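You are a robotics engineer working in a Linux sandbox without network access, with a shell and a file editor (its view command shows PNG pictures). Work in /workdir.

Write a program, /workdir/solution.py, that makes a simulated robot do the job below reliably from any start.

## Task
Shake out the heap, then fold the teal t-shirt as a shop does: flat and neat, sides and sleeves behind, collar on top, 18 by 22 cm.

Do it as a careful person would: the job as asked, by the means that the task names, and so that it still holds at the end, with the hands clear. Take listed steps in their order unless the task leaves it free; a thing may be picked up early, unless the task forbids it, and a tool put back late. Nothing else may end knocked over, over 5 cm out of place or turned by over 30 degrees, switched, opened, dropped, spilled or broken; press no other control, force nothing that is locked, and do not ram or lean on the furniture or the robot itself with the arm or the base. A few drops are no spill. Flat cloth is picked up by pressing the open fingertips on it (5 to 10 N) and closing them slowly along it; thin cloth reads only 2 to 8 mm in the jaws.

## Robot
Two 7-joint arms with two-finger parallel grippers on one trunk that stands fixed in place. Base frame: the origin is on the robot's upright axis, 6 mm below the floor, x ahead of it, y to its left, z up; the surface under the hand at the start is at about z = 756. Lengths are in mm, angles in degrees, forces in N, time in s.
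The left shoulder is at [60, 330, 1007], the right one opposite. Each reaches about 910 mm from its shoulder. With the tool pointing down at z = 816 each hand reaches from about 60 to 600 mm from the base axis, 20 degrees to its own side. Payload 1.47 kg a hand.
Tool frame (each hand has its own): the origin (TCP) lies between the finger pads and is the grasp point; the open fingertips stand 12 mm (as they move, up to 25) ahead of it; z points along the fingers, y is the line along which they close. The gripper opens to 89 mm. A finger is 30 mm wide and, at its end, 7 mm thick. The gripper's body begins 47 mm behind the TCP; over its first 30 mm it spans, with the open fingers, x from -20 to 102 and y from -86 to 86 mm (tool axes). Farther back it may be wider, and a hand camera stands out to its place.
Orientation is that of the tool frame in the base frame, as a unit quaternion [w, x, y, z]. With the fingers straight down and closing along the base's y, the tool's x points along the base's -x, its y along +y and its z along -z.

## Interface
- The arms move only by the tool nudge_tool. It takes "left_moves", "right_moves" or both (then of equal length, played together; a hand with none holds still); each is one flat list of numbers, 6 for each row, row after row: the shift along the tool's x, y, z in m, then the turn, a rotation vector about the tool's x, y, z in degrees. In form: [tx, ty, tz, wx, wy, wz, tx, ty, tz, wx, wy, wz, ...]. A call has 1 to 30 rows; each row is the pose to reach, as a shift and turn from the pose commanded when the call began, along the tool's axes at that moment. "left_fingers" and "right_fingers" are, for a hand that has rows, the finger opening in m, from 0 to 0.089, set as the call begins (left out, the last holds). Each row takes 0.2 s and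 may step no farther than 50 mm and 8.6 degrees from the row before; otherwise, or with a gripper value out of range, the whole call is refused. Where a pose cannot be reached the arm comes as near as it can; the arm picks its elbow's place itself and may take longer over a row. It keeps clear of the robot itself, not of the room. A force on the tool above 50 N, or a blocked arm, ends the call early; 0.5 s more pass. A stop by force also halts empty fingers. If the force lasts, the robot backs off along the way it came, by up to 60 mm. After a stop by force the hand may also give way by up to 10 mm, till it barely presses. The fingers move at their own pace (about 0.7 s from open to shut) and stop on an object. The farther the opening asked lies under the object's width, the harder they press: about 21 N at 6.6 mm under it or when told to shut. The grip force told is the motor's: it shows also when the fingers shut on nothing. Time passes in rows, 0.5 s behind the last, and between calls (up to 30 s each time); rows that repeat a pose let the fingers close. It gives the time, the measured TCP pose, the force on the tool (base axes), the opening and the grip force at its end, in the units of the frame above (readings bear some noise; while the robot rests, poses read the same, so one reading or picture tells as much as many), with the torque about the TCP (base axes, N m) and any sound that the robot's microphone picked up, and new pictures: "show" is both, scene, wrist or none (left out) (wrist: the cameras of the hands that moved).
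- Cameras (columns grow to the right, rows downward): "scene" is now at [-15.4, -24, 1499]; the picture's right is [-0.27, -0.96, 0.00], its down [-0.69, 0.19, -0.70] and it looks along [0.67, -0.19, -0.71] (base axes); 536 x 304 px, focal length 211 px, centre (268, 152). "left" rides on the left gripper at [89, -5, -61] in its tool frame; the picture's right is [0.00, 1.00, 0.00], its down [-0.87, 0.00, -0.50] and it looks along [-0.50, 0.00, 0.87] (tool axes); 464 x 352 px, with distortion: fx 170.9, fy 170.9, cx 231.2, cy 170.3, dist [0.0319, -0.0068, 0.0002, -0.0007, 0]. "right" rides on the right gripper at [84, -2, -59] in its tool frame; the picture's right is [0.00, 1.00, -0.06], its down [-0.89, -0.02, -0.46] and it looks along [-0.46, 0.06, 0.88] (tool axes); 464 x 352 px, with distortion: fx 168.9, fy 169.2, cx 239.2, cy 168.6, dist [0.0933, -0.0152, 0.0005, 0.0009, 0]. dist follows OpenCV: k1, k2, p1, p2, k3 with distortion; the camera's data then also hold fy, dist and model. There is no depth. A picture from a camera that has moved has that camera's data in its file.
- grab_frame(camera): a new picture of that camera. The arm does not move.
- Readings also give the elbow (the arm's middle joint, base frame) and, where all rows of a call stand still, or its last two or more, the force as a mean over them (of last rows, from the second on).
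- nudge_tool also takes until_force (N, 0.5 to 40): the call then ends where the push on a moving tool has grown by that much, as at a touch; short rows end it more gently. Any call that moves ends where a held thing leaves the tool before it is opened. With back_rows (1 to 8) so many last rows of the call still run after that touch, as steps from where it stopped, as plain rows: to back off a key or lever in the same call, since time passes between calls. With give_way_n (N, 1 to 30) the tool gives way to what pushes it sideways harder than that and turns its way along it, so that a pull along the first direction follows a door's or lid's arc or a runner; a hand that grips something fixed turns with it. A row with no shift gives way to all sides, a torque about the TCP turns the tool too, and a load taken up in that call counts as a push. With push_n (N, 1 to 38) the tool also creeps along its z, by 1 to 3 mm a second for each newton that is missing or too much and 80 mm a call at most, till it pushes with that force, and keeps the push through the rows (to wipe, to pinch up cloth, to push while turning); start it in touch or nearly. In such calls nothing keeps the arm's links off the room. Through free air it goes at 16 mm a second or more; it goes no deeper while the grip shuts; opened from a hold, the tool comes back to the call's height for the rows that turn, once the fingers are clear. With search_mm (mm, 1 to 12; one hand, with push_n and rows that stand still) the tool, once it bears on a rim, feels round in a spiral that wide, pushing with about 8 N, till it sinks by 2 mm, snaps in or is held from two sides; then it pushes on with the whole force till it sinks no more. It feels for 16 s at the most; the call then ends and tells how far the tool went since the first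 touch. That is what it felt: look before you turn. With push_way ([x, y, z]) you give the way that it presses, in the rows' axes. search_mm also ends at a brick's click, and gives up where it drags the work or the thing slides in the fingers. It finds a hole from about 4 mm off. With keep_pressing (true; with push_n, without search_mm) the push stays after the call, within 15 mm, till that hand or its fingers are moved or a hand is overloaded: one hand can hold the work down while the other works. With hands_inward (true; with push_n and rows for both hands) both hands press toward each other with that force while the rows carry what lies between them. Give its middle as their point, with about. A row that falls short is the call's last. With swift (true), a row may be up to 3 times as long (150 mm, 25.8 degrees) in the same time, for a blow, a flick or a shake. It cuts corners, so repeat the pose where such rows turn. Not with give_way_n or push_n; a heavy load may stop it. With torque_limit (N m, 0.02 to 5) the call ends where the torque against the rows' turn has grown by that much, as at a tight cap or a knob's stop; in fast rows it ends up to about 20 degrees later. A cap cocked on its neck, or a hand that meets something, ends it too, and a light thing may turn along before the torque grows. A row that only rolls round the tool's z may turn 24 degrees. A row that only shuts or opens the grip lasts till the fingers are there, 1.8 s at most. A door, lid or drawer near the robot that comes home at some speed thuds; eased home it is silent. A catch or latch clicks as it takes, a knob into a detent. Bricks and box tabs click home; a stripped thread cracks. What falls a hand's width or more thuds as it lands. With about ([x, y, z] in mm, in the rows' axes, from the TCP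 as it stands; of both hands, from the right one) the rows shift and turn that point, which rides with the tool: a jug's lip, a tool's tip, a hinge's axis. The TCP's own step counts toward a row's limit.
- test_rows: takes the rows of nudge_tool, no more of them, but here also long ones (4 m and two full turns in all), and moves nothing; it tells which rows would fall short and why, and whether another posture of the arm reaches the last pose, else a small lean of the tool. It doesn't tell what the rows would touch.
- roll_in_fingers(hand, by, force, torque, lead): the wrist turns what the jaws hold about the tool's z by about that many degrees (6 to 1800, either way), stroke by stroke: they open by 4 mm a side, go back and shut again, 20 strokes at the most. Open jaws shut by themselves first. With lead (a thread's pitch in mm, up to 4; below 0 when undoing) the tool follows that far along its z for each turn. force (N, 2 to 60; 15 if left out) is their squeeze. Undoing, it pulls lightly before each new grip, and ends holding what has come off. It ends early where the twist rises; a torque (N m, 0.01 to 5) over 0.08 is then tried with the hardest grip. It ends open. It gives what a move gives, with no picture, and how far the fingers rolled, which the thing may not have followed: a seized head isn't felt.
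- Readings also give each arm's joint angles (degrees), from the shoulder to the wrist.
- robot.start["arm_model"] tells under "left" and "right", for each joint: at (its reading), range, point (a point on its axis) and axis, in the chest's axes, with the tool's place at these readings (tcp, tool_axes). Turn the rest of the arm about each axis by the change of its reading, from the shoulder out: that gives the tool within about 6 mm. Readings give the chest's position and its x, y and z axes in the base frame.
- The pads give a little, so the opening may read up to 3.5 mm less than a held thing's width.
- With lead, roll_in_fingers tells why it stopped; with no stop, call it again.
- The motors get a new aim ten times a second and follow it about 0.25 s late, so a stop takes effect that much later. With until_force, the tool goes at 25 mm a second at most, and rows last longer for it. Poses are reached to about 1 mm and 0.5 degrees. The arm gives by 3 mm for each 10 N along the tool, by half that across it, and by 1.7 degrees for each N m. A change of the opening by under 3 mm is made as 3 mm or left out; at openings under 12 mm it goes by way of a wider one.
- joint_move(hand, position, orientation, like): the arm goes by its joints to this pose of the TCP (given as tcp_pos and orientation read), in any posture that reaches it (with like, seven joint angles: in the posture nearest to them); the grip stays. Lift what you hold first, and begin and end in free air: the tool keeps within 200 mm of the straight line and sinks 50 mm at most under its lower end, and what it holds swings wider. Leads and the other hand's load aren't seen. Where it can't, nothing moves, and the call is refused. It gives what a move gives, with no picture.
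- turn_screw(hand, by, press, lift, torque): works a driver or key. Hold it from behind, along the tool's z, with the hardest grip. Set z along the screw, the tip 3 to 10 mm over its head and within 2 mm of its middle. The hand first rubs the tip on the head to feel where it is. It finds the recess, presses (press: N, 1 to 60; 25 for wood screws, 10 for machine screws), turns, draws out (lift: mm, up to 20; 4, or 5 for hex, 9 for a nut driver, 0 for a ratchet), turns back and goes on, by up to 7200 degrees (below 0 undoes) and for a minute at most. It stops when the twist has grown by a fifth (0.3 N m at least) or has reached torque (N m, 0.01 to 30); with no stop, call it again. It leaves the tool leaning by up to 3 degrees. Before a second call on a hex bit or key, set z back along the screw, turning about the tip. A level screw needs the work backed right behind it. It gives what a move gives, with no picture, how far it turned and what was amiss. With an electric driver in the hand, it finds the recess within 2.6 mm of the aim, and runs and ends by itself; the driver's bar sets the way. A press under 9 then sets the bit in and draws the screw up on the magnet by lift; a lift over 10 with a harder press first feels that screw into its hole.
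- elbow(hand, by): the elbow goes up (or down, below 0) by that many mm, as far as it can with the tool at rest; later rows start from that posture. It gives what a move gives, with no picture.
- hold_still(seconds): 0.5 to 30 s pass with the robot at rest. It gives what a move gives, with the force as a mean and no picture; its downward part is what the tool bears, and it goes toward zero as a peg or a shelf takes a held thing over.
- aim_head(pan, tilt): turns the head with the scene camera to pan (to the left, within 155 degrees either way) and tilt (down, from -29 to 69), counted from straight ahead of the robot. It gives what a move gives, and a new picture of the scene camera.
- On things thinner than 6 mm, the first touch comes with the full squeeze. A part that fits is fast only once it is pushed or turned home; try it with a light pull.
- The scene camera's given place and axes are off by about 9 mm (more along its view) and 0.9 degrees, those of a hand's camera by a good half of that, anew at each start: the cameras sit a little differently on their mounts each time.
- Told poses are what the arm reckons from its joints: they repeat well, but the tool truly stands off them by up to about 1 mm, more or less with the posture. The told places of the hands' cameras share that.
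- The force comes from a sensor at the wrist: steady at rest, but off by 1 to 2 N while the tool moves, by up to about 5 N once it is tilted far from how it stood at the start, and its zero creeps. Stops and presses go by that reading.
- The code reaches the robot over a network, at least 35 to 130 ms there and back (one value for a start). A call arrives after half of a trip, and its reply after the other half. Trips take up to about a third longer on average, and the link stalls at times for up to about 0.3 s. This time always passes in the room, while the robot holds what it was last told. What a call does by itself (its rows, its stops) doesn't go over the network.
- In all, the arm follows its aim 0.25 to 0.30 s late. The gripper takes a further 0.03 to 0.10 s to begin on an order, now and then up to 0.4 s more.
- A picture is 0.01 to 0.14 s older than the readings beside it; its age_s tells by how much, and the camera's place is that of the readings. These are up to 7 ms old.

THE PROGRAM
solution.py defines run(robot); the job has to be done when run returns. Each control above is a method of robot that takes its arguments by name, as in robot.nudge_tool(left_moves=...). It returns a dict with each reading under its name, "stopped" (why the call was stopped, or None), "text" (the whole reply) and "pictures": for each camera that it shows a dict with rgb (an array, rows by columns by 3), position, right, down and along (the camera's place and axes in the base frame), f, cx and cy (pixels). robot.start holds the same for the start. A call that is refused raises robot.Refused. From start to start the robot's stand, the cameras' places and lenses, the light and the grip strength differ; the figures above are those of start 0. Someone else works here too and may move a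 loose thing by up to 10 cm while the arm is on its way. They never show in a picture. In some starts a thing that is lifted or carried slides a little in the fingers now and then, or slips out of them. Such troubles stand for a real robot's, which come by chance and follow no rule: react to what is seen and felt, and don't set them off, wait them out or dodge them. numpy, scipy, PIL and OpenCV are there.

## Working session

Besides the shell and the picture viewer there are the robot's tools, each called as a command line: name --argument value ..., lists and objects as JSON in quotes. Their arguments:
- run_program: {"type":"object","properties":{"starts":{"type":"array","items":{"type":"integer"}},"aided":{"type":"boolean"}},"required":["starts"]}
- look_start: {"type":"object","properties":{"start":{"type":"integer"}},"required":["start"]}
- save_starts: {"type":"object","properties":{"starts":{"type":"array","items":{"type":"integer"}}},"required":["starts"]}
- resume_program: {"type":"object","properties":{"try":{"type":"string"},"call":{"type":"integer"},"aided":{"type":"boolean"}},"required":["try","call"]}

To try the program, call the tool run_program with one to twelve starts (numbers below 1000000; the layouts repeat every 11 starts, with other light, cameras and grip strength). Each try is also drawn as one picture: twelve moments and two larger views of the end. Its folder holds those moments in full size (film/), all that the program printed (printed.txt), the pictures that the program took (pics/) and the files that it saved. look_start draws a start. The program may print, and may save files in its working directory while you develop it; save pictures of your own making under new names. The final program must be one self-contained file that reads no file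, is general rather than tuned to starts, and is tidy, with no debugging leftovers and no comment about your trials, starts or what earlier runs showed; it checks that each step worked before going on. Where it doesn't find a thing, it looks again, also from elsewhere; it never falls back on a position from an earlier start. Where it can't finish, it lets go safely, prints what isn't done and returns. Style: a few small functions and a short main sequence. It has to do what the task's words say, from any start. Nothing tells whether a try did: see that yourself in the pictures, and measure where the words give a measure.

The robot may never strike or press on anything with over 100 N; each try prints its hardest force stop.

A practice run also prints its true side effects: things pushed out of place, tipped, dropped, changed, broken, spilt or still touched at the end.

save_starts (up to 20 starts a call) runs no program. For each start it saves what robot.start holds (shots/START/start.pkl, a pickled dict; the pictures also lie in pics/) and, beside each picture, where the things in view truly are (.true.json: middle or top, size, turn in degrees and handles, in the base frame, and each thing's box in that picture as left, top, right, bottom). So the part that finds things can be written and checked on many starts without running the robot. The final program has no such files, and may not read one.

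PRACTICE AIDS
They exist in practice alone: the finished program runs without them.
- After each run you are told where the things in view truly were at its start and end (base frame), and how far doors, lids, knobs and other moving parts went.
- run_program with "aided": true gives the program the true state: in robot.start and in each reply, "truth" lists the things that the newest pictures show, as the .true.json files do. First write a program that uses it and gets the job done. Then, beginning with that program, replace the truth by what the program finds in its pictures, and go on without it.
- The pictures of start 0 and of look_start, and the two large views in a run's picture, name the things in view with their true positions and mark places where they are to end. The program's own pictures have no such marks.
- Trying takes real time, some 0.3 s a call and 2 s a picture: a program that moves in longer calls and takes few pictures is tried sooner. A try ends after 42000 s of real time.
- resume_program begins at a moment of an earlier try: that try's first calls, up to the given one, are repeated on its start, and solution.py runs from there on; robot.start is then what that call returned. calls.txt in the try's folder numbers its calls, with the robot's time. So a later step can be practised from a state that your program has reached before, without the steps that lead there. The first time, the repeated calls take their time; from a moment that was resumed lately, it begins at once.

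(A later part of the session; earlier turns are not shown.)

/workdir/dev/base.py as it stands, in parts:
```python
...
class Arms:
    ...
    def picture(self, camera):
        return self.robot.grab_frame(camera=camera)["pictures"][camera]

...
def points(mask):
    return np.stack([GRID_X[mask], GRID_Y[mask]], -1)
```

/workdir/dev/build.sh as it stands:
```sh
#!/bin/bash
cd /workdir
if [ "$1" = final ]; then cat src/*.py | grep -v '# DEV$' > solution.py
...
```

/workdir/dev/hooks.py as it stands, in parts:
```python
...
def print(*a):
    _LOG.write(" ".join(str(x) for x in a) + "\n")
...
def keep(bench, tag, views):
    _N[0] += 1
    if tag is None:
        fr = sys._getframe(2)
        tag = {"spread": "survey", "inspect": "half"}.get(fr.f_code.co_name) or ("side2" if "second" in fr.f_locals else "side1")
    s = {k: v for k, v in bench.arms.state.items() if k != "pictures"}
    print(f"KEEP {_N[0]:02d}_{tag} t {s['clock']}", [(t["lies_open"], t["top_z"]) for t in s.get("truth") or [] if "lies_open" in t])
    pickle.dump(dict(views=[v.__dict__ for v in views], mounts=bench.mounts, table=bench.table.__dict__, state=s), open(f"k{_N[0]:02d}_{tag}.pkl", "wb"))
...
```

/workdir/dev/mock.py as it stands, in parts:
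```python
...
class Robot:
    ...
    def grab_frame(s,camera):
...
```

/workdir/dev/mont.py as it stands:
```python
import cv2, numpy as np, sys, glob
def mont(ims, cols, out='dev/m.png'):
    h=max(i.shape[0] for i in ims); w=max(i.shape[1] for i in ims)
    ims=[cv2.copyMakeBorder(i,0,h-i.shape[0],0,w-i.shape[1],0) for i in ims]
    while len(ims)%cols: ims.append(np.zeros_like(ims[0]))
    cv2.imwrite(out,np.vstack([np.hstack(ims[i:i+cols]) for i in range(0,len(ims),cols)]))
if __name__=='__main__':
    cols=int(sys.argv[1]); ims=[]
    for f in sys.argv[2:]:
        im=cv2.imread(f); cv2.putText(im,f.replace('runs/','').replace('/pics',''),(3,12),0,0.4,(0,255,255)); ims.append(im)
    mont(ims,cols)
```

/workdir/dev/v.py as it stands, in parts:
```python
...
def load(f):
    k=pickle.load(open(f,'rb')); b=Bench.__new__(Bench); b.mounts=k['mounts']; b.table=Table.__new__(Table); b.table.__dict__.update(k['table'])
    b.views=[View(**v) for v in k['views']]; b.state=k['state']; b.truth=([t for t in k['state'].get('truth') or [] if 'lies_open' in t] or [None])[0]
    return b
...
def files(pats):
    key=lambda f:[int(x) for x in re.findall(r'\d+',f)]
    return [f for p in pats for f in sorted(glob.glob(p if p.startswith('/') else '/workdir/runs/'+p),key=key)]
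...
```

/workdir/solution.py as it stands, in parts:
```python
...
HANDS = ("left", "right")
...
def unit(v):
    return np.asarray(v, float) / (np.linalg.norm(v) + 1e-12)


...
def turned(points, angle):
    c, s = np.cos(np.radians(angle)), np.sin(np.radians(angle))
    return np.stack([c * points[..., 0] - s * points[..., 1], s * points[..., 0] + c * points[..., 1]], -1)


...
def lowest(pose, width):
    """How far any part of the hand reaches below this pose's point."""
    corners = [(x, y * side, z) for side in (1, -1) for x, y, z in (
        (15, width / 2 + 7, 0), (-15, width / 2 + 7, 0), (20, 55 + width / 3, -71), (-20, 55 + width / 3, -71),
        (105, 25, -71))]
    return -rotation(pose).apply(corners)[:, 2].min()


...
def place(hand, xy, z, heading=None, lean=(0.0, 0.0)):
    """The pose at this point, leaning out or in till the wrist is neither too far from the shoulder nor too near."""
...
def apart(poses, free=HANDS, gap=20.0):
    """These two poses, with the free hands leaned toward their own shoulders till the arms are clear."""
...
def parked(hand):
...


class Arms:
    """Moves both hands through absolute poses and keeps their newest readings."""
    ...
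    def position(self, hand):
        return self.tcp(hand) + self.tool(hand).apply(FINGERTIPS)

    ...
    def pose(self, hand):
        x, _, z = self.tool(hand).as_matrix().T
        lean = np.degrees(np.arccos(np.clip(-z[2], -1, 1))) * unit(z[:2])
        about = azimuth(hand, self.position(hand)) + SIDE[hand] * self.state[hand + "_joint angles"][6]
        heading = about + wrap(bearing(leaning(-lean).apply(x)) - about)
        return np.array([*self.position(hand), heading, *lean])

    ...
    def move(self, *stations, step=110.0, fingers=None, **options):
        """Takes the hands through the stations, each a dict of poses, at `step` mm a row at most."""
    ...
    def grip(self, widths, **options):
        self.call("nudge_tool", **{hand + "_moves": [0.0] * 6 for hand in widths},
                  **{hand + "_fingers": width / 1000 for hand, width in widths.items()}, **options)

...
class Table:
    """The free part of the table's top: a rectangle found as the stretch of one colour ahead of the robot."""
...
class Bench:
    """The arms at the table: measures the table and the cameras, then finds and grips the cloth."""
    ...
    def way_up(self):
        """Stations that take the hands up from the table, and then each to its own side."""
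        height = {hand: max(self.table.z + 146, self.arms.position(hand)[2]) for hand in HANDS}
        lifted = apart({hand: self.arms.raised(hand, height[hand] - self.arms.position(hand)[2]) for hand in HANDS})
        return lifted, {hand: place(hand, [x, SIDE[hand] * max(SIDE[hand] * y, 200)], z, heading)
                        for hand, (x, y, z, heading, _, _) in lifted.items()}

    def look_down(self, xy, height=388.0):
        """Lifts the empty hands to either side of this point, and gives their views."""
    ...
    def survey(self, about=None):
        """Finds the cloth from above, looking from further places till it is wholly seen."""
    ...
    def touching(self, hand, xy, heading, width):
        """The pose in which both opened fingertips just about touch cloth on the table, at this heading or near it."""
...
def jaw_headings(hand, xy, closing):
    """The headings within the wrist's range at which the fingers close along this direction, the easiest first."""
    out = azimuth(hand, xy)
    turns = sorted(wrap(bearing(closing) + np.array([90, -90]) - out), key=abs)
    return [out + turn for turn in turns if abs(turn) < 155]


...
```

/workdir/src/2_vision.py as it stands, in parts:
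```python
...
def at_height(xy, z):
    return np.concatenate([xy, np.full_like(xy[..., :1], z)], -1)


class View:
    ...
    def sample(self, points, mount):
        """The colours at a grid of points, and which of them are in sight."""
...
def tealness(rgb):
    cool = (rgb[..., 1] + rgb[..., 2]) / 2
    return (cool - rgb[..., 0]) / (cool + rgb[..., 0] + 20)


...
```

View /workdir/dev/m.png

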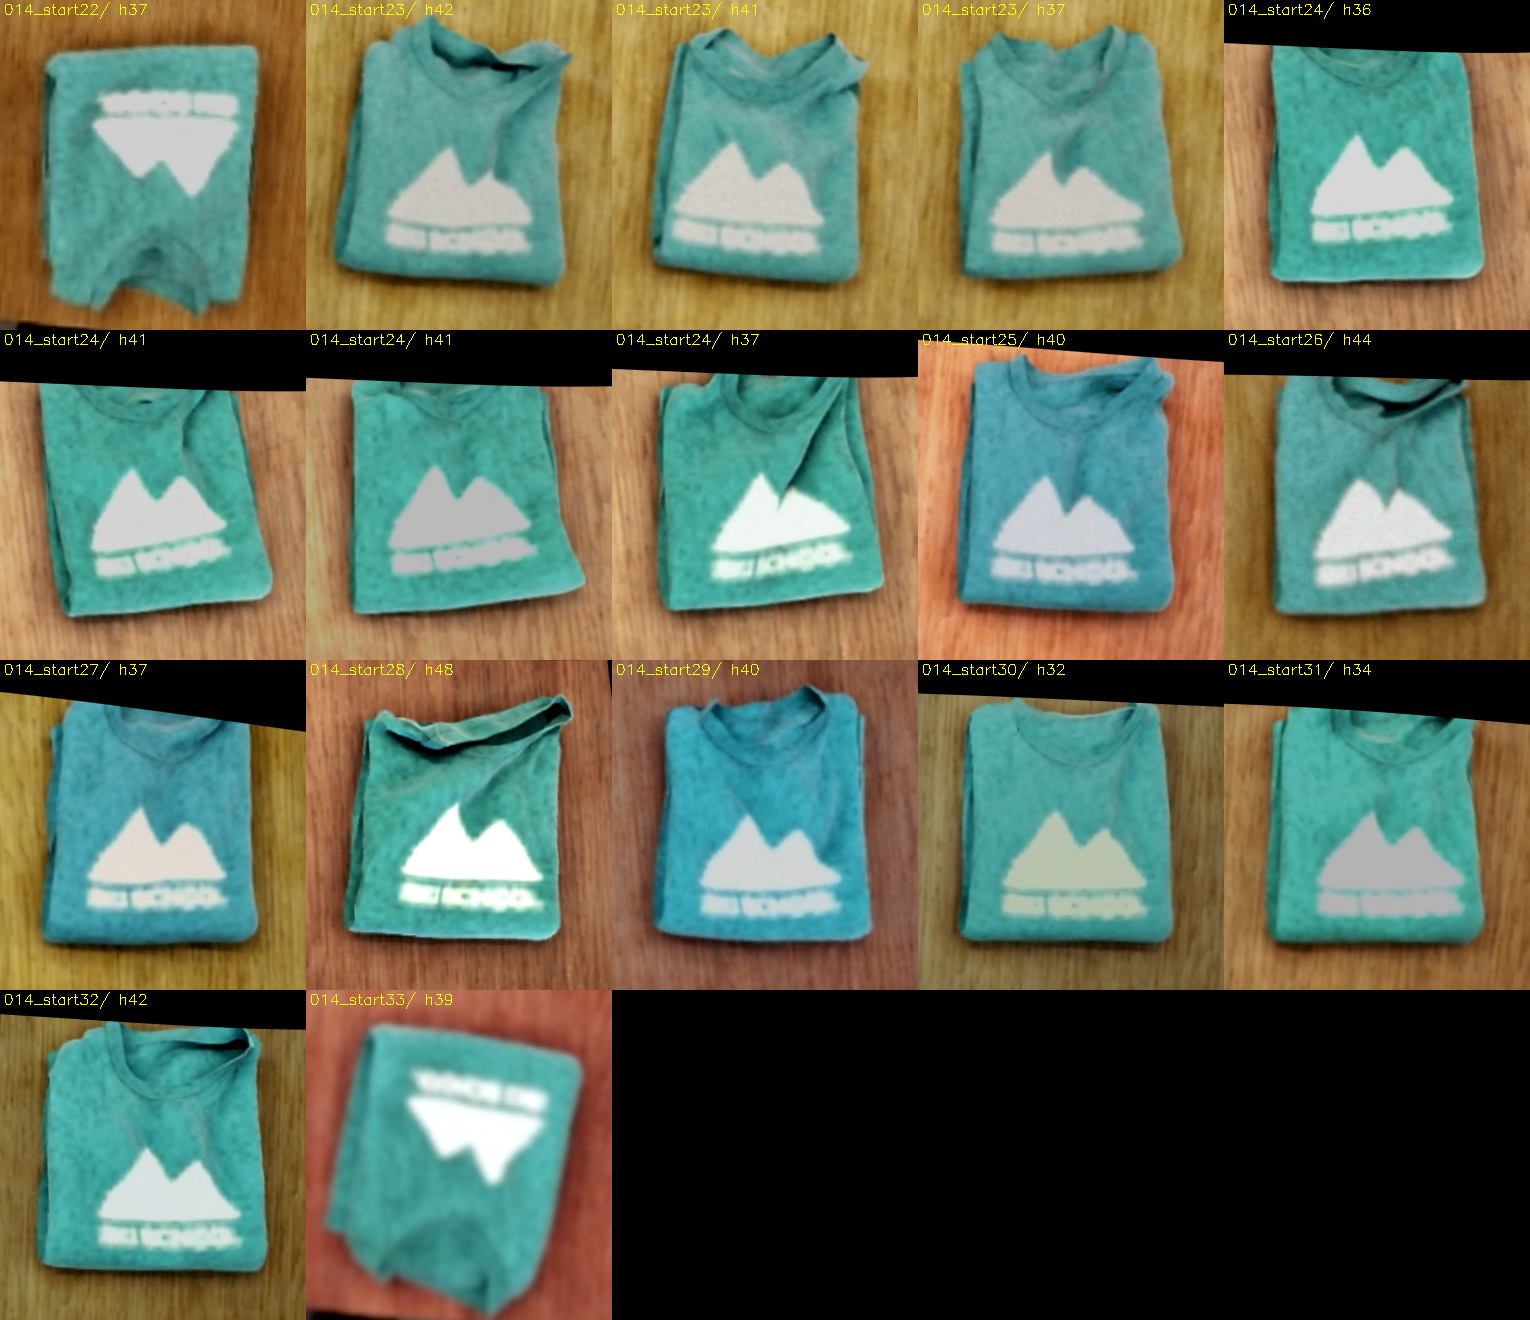

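```bash
cd /workdir
for s in 28 26 33; do grep "^folded" runs/014_start$s/log.txt | sed -n 3p | cut -c1-170; t=$(grep "^folded" runs/014_start$s/log.txt | sed -n 3p | awk '{print $3}'); grep " $t s" runs/014_start$s/calls.txt; done; head -3 runs/014_start28/calls.txt; python - <<'E'
import sys; sys.path.insert(0,'dev')
from v import *
T=[]
for s in (28,26):
    for t in ('half','near'):
        b=load(files([f'014_start{s}/k*_{t}.pkl'])[0])
        for v in b.views:
            c=np.array(b.truth['neck'][:2]); X,Y=np.meshgrid(np.arange(c[0]+70,c[0]-110,-.6),np.arange(c[1]+120,c[1]-110,-.6),indexing='ij')
            rgb,seen=v.sample(at_height(np.stack([X,Y],-1),b.table.z+22),b.mounts[v.hand]); m=np.median(rgb[tealness(rgb)>0.15],axis=0)
            T.append(np.clip(128+(rgb/m.mean()*110-110)*1.5,0,255).astype(np.uint8)[...,::-1].copy()); print(np.round(v.picture['position']),np.round(v.picture['along'],2))
mont(T,4,'dev/m.png')
E
```

```text
folded    t 135.1 r 1435 | l [672, 48, 770, 84, 0, 0] w 2.8 F [-0.2, 0.1, 0.6] | r [664, -85, 769, -96, 0, 0] w 4.4 F [0.2, 0.2, 0.6]
75 135.1 s nudge_tool
folded    t 165.8 r 1754 | l [675, 68, 784, 91, 0, 0] w 4.0 F [0.3, -0.5, 1.3] | r [675, -65, 782, -89, 0, 0] w 4.8 F [-0.4, 0.8, 0.7]
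90 165.8 s nudge_tool
folded    t 183.5 r 1846 | l [365, 78, 779, 88, 0, 0] w 4.5 F [0.1, -1.0, 1.2] | r [352, -63, 779, -92, 0, 0] w 6.1 F [0.6, 1.2, 0.7]
96 183.5 s nudge_tool
1 1.4 s nudge_tool
2 1.4 s grab_frame
3 1.5 s grab_frame
[ 625.  146. 1245.] [-0.11  0.01 -0.99]
[ 621. -165. 1247.] [-0.06  0.05 -1.  ]
[ 549.  155. 1078.] [-0.11  0.02 -0.99]
[ 544. -155. 1079.] [-0.07  0.05 -1.  ]
[ 634.  144. 1265.] [-0.22 -0.02 -0.98]
[ 633. -153. 1262.] [-0.2  -0.01 -0.98]
[ 554.  147. 1095.] [-0.22 -0.02 -0.98]
[ 549. -151. 1093.] [-0.21 -0.   -0.98]
```

View /workdir/dev/m.png

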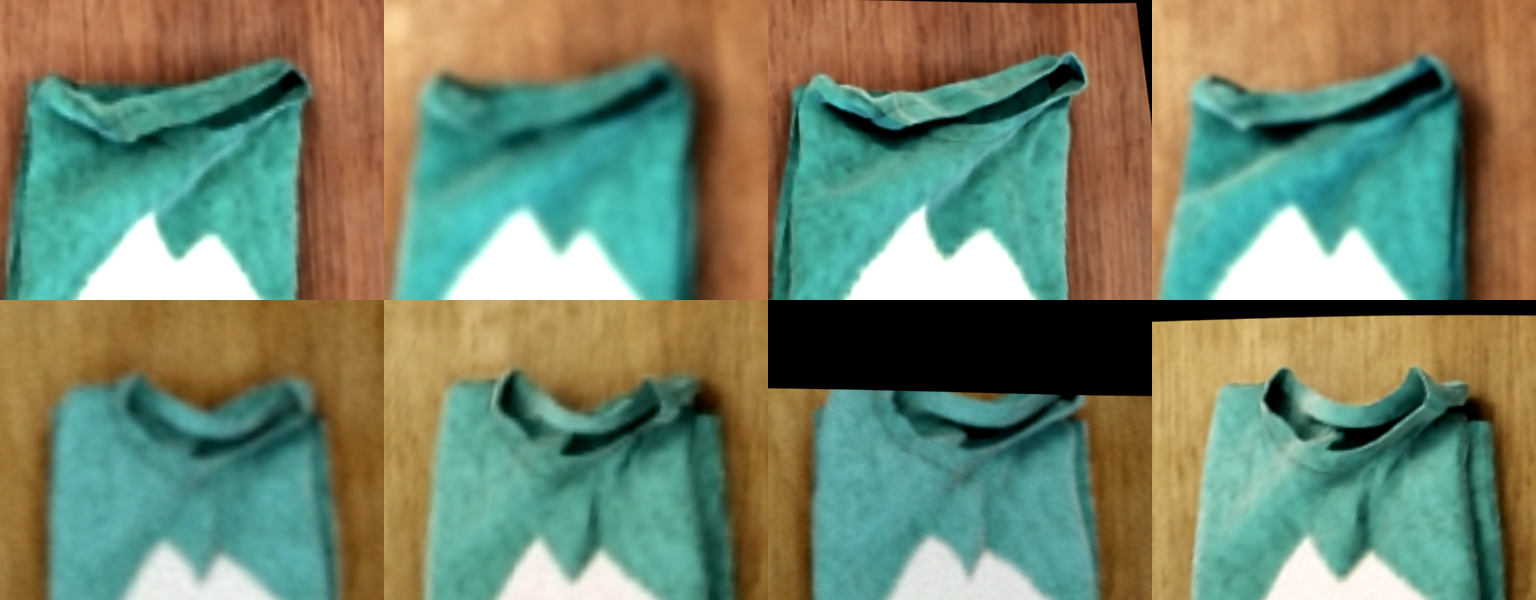

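```bash
cd /workdir && cat > dev/rel.py <<'E'
"""usage: rel.py exp.py run_dirs... -> solution.py for resume_program (Bench rebuilt from the run whose table height fits)"""
import sys,glob,pickle,subprocess,re
B=[]
for d in sys.argv[2:]:
    k=pickle.load(open(sorted(glob.glob(f'/workdir/runs/{d}/k*.pkl'))[0],'rb'))
    P=[eval(m) for l in open(f'/workdir/runs/{d}/log.txt') if l.startswith('folded') for m in re.findall(r'l (\[[^]]*\])',l)]
    B.append(([p[:3] for p in P],{a:float(b) for a,b in k['table'].items()},{a:b.tolist() for a,b in k['mounts'].items()}))
open('/tmp/tail.py','w').write(f'''
BENCHES={B!r}
def tell(bench,tag):
    r=bench.arms.robot.grab_frame(camera="scene"); t=[t for t in r["truth"] if "lies_open" in t][0]
    sys.stdout.write("%s: top %.0f neck %s hem %.0f\\n"%(tag,t["top_z"]-bench.table.z,t["neck"],np.mean([c[0] for c in t["own_corners"][:2]])))
def run(robot):
    bench=Bench.__new__(Bench); bench.arms=arms=Arms(robot)
    _,t,m=min(BENCHES,key=lambda b:np.linalg.norm(np.array(b[0])-arms.position("left"),axis=1).min())
    bench.table=Table.__new__(Table); bench.table.__dict__.update(t); bench.mounts={{a:np.array(b) for a,b in m.items()}}
    experiment(bench)
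'''+open(sys.argv[1]).read())
subprocess.run(['/workdir/dev/build.sh','/tmp/tail.py'])
E
cat > dev/x1.py <<'E'
def experiment(bench):
    arms, z = bench.arms, bench.table.z
    start = {h: arms.pose(h) for h in HANDS}; mid = (start["left"] + start["right"])[:2] / 2
    way = turned(unit((start["left"] - start["right"])[:2]), -90) * np.sign(mid[0] - 500)
    def onward(by, height):
        poses = {h: place(h, start[h][:2] + by * way, z + 36, start[h][3]) for h in HANDS}
        for p in poses.values(): p[2] = z + lowest(p, 35) + 3 + height
        return apart(poses, gap=18)
    tell(bench, "held")
    arms.grip(dict.fromkeys(HANDS, 45))
    arms.move(*([onward(92, 7)] if way[0] > 0 else [onward(10, 28), onward(92, 16)]), onward(102, 50), step=30)
    tell(bench, "wiped")
    h = "right"; heading = jaw_headings(h, mid, turned(way, 90))[0]
    def at(by, height):
        p = bench.touching(h, mid + by * way, heading, 30); p[2] += height; return {h: p}
    arms.move(*bench.way_up(), {"left": parked("left")}, at(-25, 120), at(-25, 26), fingers={h: 30})
    arms.move(at(85, 4), at(95, 50), step=30)
    tell(bench, "stroked")
    cloth = bench.survey(mid - 60 * way)
    keep(bench, "near", bench.look_down(cloth.points.mean(0) + [45, 0], 240))
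E
sed -i 's/"inspect": "half"}/"inspect": "half", "experiment": "half"}/' dev/hooks.py; python dev/rel.py dev/x1.py 014_start28 014_start26 014_start33; python -c "exec(open('solution.py').read().replace('log.txt','/tmp/l.txt'))"
```

```text
(no output)
```

resume_program --try "014_start28" --call 75 --aided true

```text
start 28: the program ran to its end; ended at 151 s after 13 calls; force stops 0; side effects: none; picture: runs/015_start28/film.png
truly, at the start (base frame, mm): teal t-shirt middle [602.0, -182.0, 780.0], its own corners (two of the hem, then the upper outer ends) [[682.0, -170.0, 748.0], [612.0, -187.0, 748.0], [551.0, -84.0, 748.0], [663.0, -254.0, 748.0]], the middle of its top edge [516.0, -164.0, 750.0], 20% lying open
truly, at the end (base frame, mm): teal t-shirt middle [705.0, -25.0, 759.0], its own corners (two of the hem, then the upper outer ends) [[795.0, -16.0, 761.0], [795.0, -42.0, 760.0], [703.0, 24.0, 762.0], [735.0, -45.0, 754.0]], the middle of its top edge [812.0, -45.0, 753.0], 25% lying open; red model lodge middle [971.0, 210.0, 819.0], turned 93.0 degrees; yellow model bakery middle [990.0, -113.0, 816.0], turned 93.0 degrees; blue model chapel middle [996.0, -226.0, 828.0], turned 93.0 degrees; black light hub middle [980.0, 49.0, 781.0], turned 93.0 degrees; green model mill middle [965.0, 323.0, 821.0], turned 93.0 degrees; white plug middle [1070.0, 199.0, 762.0], turned 93.0 degrees; white plug middle [1077.0, 84.0, 762.0], turned 93.0 degrees; brown project board middle [1086.0, 55.0, 766.0], turned 93.0 degrees; white plug middle [1090.0, -150.0, 762.0], turned 93.0 degrees; white plug middle [1067.0, 258.0, 762.0], turned 93.0 degrees; white plug middle [1080.0, 25.0, 762.0], turned 93.0 degrees
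held: top 39 neck [654.0, -31.0, 772.0] hem 694
wiped: top 35 neck [727.0, -39.0, 781.0] hem 719
stroked: top 35 neck [812.0, -45.0, 753.0] hem 795
```

```bash
cd /workdir; cat > dev/x1.py <<'E'
def experiment(bench):
    arms, z = bench.arms, bench.table.z
    start = {h: arms.pose(h) for h in HANDS}; mid = (start["left"] + start["right"])[:2] / 2
    way = turned(unit((start["left"] - start["right"])[:2]), -90) * np.sign(mid[0] - 500)
    def onward(by, height, shift=0):
        poses = {h: place(h, start[h][:2] + by * way + shift * (mid - start["right"][:2]), z + 36, start[h][3]) for h in HANDS}
        for p in poses.values(): p[2] = z + lowest(p, 35) + 3 + height
        return apart(poses, gap=18)
    tell(bench, "held")
    arms.grip(dict.fromkeys(HANDS, 45))
    tell(bench, "open")
    arms.move(onward(15, 30), onward(60, 22), onward(95, 10), onward(105, 60), step=30)
    tell(bench, "wiped")
    arms.move(onward(10, 60, 1), onward(10, 30, 1), step=45)
    arms.move(onward(60, 22, 1), onward(95, 10, 1), onward(105, 60, 1), step=30)
    tell(bench, "stroked")
    cloth = bench.survey(mid - 60 * way)
    keep(bench, "near", bench.look_down(cloth.points.mean(0) + [30, 0], 240))
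E
python dev/rel.py dev/x1.py 014_start28 014_start26 014_start33
```

```text
(no output)
```

resume_program --try "014_start28" --call 75 --aided true

```text
start 28: the program ran to its end; ended at 151 s after 14 calls; force stops 0; side effects: none; picture: runs/016_start28/film.png
truly, at the start (base frame, mm): teal t-shirt middle [602.0, -182.0, 780.0], its own corners (two of the hem, then the upper outer ends) [[682.0, -170.0, 748.0], [612.0, -187.0, 748.0], [551.0, -84.0, 748.0], [663.0, -254.0, 748.0]], the middle of its top edge [516.0, -164.0, 750.0], 20% lying open
truly, at the end (base frame, mm): teal t-shirt middle [603.0, -12.0, 760.0], its own corners (two of the hem, then the upper outer ends) [[696.0, -18.0, 763.0], [693.0, -43.0, 758.0], [608.0, 35.0, 761.0], [631.0, -37.0, 754.0]], the middle of its top edge [701.0, -43.0, 759.0], 24% lying open; red model lodge middle [971.0, 210.0, 819.0], turned 93.0 degrees; yellow model bakery middle [990.0, -113.0, 816.0], turned 93.0 degrees
held: top 39 neck [654.0, -31.0, 772.0] hem 694
open: top 51 neck [646.0, -34.0, 774.0] hem 694
wiped: top 43 neck [701.0, -43.0, 758.0] hem 694
stroked: top 43 neck [701.0, -43.0, 759.0] hem 694
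```

resume_program --try "014_start33" --call 96 --aided true

```text
start 33: the program ran to its end; ended at 195 s after 15 calls; force stops 0; side effects: none; picture: runs/017_start33/film.png
truly, at the start (base frame, mm): teal t-shirt middle [615.0, -243.0, 793.0], its own corners (two of the hem, then the upper outer ends) [[541.0, -202.0, 757.0], [579.0, -228.0, 758.0], [669.0, -261.0, 757.0], [576.0, -170.0, 757.0]], the middle of its top edge [630.0, -207.0, 757.0], 17% lying open
truly, at the end (base frame, mm): teal t-shirt middle [422.0, 5.0, 768.0], its own corners (two of the hem, then the upper outer ends) [[341.0, 0.0, 762.0], [348.0, 43.0, 765.0], [413.0, -25.0, 776.0], [393.0, 52.0, 764.0]], the middle of its top edge [305.0, 16.0, 757.0], 27% lying open
held: top 44 neck [379.0, 8.0, 778.0] hem 344
open: top 45 neck [387.0, 12.0, 782.0] hem 344
wiped: top 39 neck [305.0, 16.0, 757.0] hem 344
stroked: top 39 neck [305.0, 16.0, 757.0] hem 344
```

resume_program --try "014_start26" --call 90 --aided true

```text
start 26: the program ran to its end; ended at 175 s after 15 calls; force stops 0; side effects: none; picture: runs/018_start26/film.png
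truly, at the start (base frame, mm): teal t-shirt middle [600.0, -184.0, 792.0], its own corners (two of the hem, then the upper outer ends) [[519.0, -192.0, 760.0], [590.0, -179.0, 760.0], [646.0, -284.0, 760.0], [542.0, -109.0, 760.0]], the middle of its top edge [685.0, -206.0, 762.0], 20% lying open
truly, at the end (base frame, mm): teal t-shirt middle [614.0, 0.0, 773.0], its own corners (two of the hem, then the upper outer ends) [[704.0, 11.0, 777.0], [697.0, -26.0, 771.0], [635.0, 50.0, 772.0], [609.0, -30.0, 768.0]], the middle of its top edge [724.0, 12.0, 766.0], 25% lying open; red model lodge middle [983.0, 171.0, 831.0], turned 90.0 degrees; yellow model bakery middle [985.0, -153.0, 829.0], turned 90.0 degrees
held: top 47 neck [659.0, 10.0, 787.0] hem 700
open: top 45 neck [652.0, 10.0, 791.0] hem 700
wiped: top 41 neck [724.0, 12.0, 766.0] hem 700
stroked: top 41 neck [724.0, 12.0, 766.0] hem 700
```

```bash
cd /workdir && wc -l src/*.py && cat dev/build.sh && cat src/0_head.py src/1_arms.py
```

```text
   39 src/0_head.py
  205 src/1_arms.py
  168 src/2_vision.py
  141 src/3_shape.py
  174 src/4_bench.py
  219 src/5_spread.py
  143 src/6_fold.py
 1089 total
#!/bin/bash
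cd /workdir
if [ "$1" = final ]; then cat src/*.py | grep -v '# DEV$' > solution.py
else cat src/*.py dev/hooks.py $@ > solution.py; fi
"""Shakes out a crumpled t-shirt, spreads it face down and folds it as a shop does.

Lengths are in mm and angles in degrees, in the robot's base frame.
"""
import itertools
from contextlib import suppress

import cv2
import numpy as np
from scipy import ndimage, optimize
from scipy.spatial.transform import Rotation

HANDS = ("left", "right")
SIDE = {"left": 1.0, "right": -1.0}
OTHER = {"left": "right", "right": "left"}
SHOULDER = {hand: np.array([60.0, 330.0 * SIDE[hand], 1007.0]) for hand in HANDS}
OPEN = 89.0
ROUGH_TABLE_Z = 756.0


def unit(v):
    return np.asarray(v, float) / (np.linalg.norm(v) + 1e-12)


def bearing(v):
    return float(np.degrees(np.arctan2(v[1], v[0])))


def toward(angle):
    return np.array([np.cos(np.radians(angle)), np.sin(np.radians(angle))])


def wrap(angle, period=360.0):
    return (angle + period / 2) % period - period / 2


def turned(points, angle):
    c, s = np.cos(np.radians(angle)), np.sin(np.radians(angle))
    return np.stack([c * points[..., 0] - s * points[..., 1], s * points[..., 0] + c * points[..., 1]], -1)


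# ---------------------------------------------------------------- arms
# A pose is x, y, z of the shut fingertips, the heading of the hand's camera side, and the fingers' lean toward x and y.

FINGERTIPS = np.array([0.0, 0.0, 24.0])


class Failed(Exception):
    """A step didn't work."""


def azimuth(hand, xy):
    return bearing(np.asarray(xy[:2]) - SHOULDER[hand][:2])


def leaning(lean):
    return Rotation.from_rotvec([lean[1], -lean[0], 0.0], degrees=True)


def rotation(pose):
    return leaning(pose[4:]) * Rotation.from_euler("xz", [180.0, pose[3]], degrees=True)


def tip_depth(width, lean=0.0):
    """How far the fingers reach below a pose's point when they are opened this wide."""
    return np.dot([np.interp(width, [30, 60, 75, 89], [0.3, -3, -6.5, -12]), 15], toward(lean))


def lowest(pose, width):
    """How far any part of the hand reaches below this pose's point."""
    corners = [(x, y * side, z) for side in (1, -1) for x, y, z in (
        (15, width / 2 + 7, 0), (-15, width / 2 + 7, 0), (20, 55 + width / 3, -71), (-20, 55 + width / 3, -71),
        (105, 25, -71))]
    return -rotation(pose).apply(corners)[:, 2].min()


def wrist(hand, pose):
    return pose[:3] + leaning(pose[4:]).apply([*-76 * toward(azimuth(hand, pose)), 271])


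def leaned_out(hand, pose, by):
    return pose + np.r_[0, 0, 0, 0, by * toward(azimuth(hand, pose))]


def place(hand, xy, z, heading=None, lean=(0.0, 0.0)):
    """The pose at this point, leaning out or in till the wrist is neither too far from the shoulder nor too near."""
    pose = np.array([xy[0], xy[1], z, azimuth(hand, xy) if heading is None else heading, *lean], float)
    for by in sorted(range(-60, 80, 2), key=abs):
        arm = wrist(hand, leaned_out(hand, pose, by)) - SHOULDER[hand]
        if np.linalg.norm(arm) < 632 and arm[:2] @ toward(azimuth(hand, xy)) > 175:
            break
    return leaned_out(hand, pose, by)


HAND_BALLS = np.array([[0, 0, -24, 28], [0, 35, -79, 42], [0, -35, -79, 42], [90, 0, -89, 36], [45, 0, -124, 30],
                       [0, 0, -129, 55], [0, 0, -179, 48], [0, 0, -224, 48], [0, 0, -271, 52]], float)


def arm_balls(hand, pose):
    """Centres and radii of balls that stand for the hand and its arm, with the elbow up."""
    joint = wrist(hand, pose)
    way, span = unit(joint - SHOULDER[hand]), min(np.linalg.norm(joint - SHOULDER[hand]), 645)
    part = (span ** 2 + 297 ** 2 - 351 ** 2) / (2 * span)
    elbow = SHOULDER[hand] + part * way + np.sqrt(max(297 ** 2 - part ** 2, 0)) * unit([0, 0, 1] - way[2] * way)
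    links = np.vstack([np.linspace(joint, elbow, 7), np.linspace(elbow, SHOULDER[hand], 5)[1:]])
    return (np.vstack([pose[:3] + rotation(pose).apply(HAND_BALLS[:, :3]), links]),
            np.r_[HAND_BALLS[:, 3], np.full(len(links), 60.0)])


def clearance(poses):
    (a, ra), (b, rb) = (arm_balls(hand, poses[hand]) for hand in HANDS)
    return (np.linalg.norm(a[:, None] - b, axis=-1) - ra[:, None] - rb).min()


def apart(poses, free=HANDS, gap=20.0):
    """These two poses, with the free hands leaned toward their own shoulders till the arms are clear."""
    choices = itertools.product(*[range(0, 56, 5) if hand in free else [0] for hand in HANDS])
    tried = []
    for leans in sorted(choices, key=np.linalg.norm):
        leaned = {hand: leaned_out(hand, poses[hand], by) for hand, by in zip(HANDS, leans)}
        tried.append({hand: place(hand, pose, pose[2], pose[3], pose[4:]) for hand, pose in leaned.items()})
        if clearance(tried[-1]) >= gap:
            return tried[-1]
    return max(tried, key=clearance)


USUAL_JOINTS = np.array([12.0, -31.0, -19.0, 110.0, -10.0, 86.0, 10.0])


def parked(hand):
    return place(hand, [380, 410 * SIDE[hand]], 1066)


class Arms:
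    """Moves both hands through absolute poses and keeps their newest readings."""

    def __init__(self, robot):
        self.robot, self.state = robot, robot.start

    def call(self, name, **arguments):
        try:
            self.state = getattr(self.robot, name)(**arguments)
        except self.robot.Refused as refusal:
            raise Failed(f"{name} was refused: {refusal}") from None
        note_call(self)  # DEV

    def tcp(self, hand):
        return np.array(self.state[hand + "_tcp_pos"], float)

    def position(self, hand):
        return self.tcp(hand) + self.tool(hand).apply(FINGERTIPS)

    def tool(self, hand):
        return Rotation.from_quat(np.roll(self.state[hand + "_orientation"], -1))

    def width(self, hand):
        return self.state[hand + "_width"]

    def pose(self, hand):
        x, _, z = self.tool(hand).as_matrix().T
        lean = np.degrees(np.arccos(np.clip(-z[2], -1, 1))) * unit(z[:2])
        about = azimuth(hand, self.position(hand)) + SIDE[hand] * self.state[hand + "_joint angles"][6]
        heading = about + wrap(bearing(leaning(-lean).apply(x)) - about)
        return np.array([*self.position(hand), heading, *lean])

    def raised(self, hand, by):
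        pose = self.pose(hand)
        return place(hand, pose, pose[2] + by, pose[3], pose[4:])

    def rows(self, hand, path):
        start, back = self.tcp(hand), self.tool(hand).inv()
        rows = [[*back.apply(pose[:3] - rotation(pose).apply(FINGERTIPS) - start) / 1000,
                 *(back * rotation(pose)).as_rotvec(degrees=True)] for pose in path]
        return np.round(rows, 5).ravel().tolist()

    def paths(self, stations, hands, step):
        """Each hand's poses, row by row, from where it is through the stations."""
        paths = {hand: [self.pose(hand)] for hand in hands}
        turn = 8.0 if step <= 45 else min(step / 4.5, 24.0)
        for station in stations:
            legs = {hand: station.get(hand, path[-1]) - path[-1] for hand, path in paths.items()}
            count = max(max(np.linalg.norm(leg[:3]) / step, np.linalg.norm(leg[3:]) / turn) for leg in legs.values())
            count = max(1, int(np.ceil(count)))
            for hand, leg in legs.items():
                paths[hand] += list(paths[hand][-1] + leg * np.arange(1, count + 1)[:, None] / count)
        return paths

    def check_clear(self, paths):
        now = {hand: self.pose(hand) for hand in HANDS}
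        gaps = [clearance({**now, **dict(zip(paths, poses))}) for poses in zip(*paths.values())]
        if min(gaps) < min(5, gaps[0] - 3):
            raise Failed("the arms would come too near each other")

    def move(self, *stations, step=110.0, fingers=None, **options):
        """Takes the hands through the stations, each a dict of poses, at `step` mm a row at most."""
        fingers = fingers or {}
        paths = self.paths(stations, [hand for hand in HANDS if any(hand in s for s in (*stations, fingers))], step)
        note_path(self, paths)  # DEV
        self.check_clear(paths)
        options.update({hand + "_fingers": width / 1000 for hand, width in fingers.items()})
        if step > 45:
            options["swift"] = True
        for first in range(1, max(map(len, paths.values())), 30):
            moves = {hand + "_moves": self.rows(hand, path[first:first + 30]) for hand, path in paths.items()}
            self.call("nudge_tool", **moves, **options)
            if self.state["stopped"] and "until_force" in options:
                return
            if self.state["stopped"]:
                raise Failed("a move was stopped: " + self.state["stopped"])
        note_end(self, paths, options)  # DEV
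        for hand, path in paths.items():
            if np.linalg.norm(self.position(hand) - path[-1][:3]) > 35:
                raise Failed(f"the {hand} arm fell short")

    def tangled(self, hand):
        """Whether a raised arm has drifted far from its usual posture."""
        return np.any(np.abs(self.state[hand + "_joint angles"] - USUAL_JOINTS) > [60, 80, 70, 60, 60, 90, 120])

    def untangle(self, hand):
        print("UNTANGLE", hand, self.state[hand + "_joint angles"])  # DEV
        pose = parked(hand)
        self.call("joint_move", hand=hand, position=(pose[:3] - rotation(pose).apply(FINGERTIPS)).tolist(),
                  orientation=np.roll(rotation(pose).as_quat(), 1).tolist(), like=USUAL_JOINTS.tolist())

    def grip(self, widths, **options):
        self.call("nudge_tool", **{hand + "_moves": [0.0] * 6 for hand in widths},
                  **{hand + "_fingers": width / 1000 for hand, width in widths.items()}, **options)

    def holds(self, hand):
        return 0.8 < self.width(hand) < 30

    def check_hold(self, *hands):
        for hand in hands:
            if not self.holds(hand):
                raise Failed(f"the {hand} hand has lost the cloth")

    def view(self, camera):
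        picture = self.robot.grab_frame(camera=camera)["pictures"][camera]
        return self.as_view(camera, picture)

    def as_view(self, camera, picture):
        if camera == "scene":
            return View(picture)
        return View(picture, camera, self.tcp(camera), self.tool(camera).as_matrix(), self.width(camera))
```

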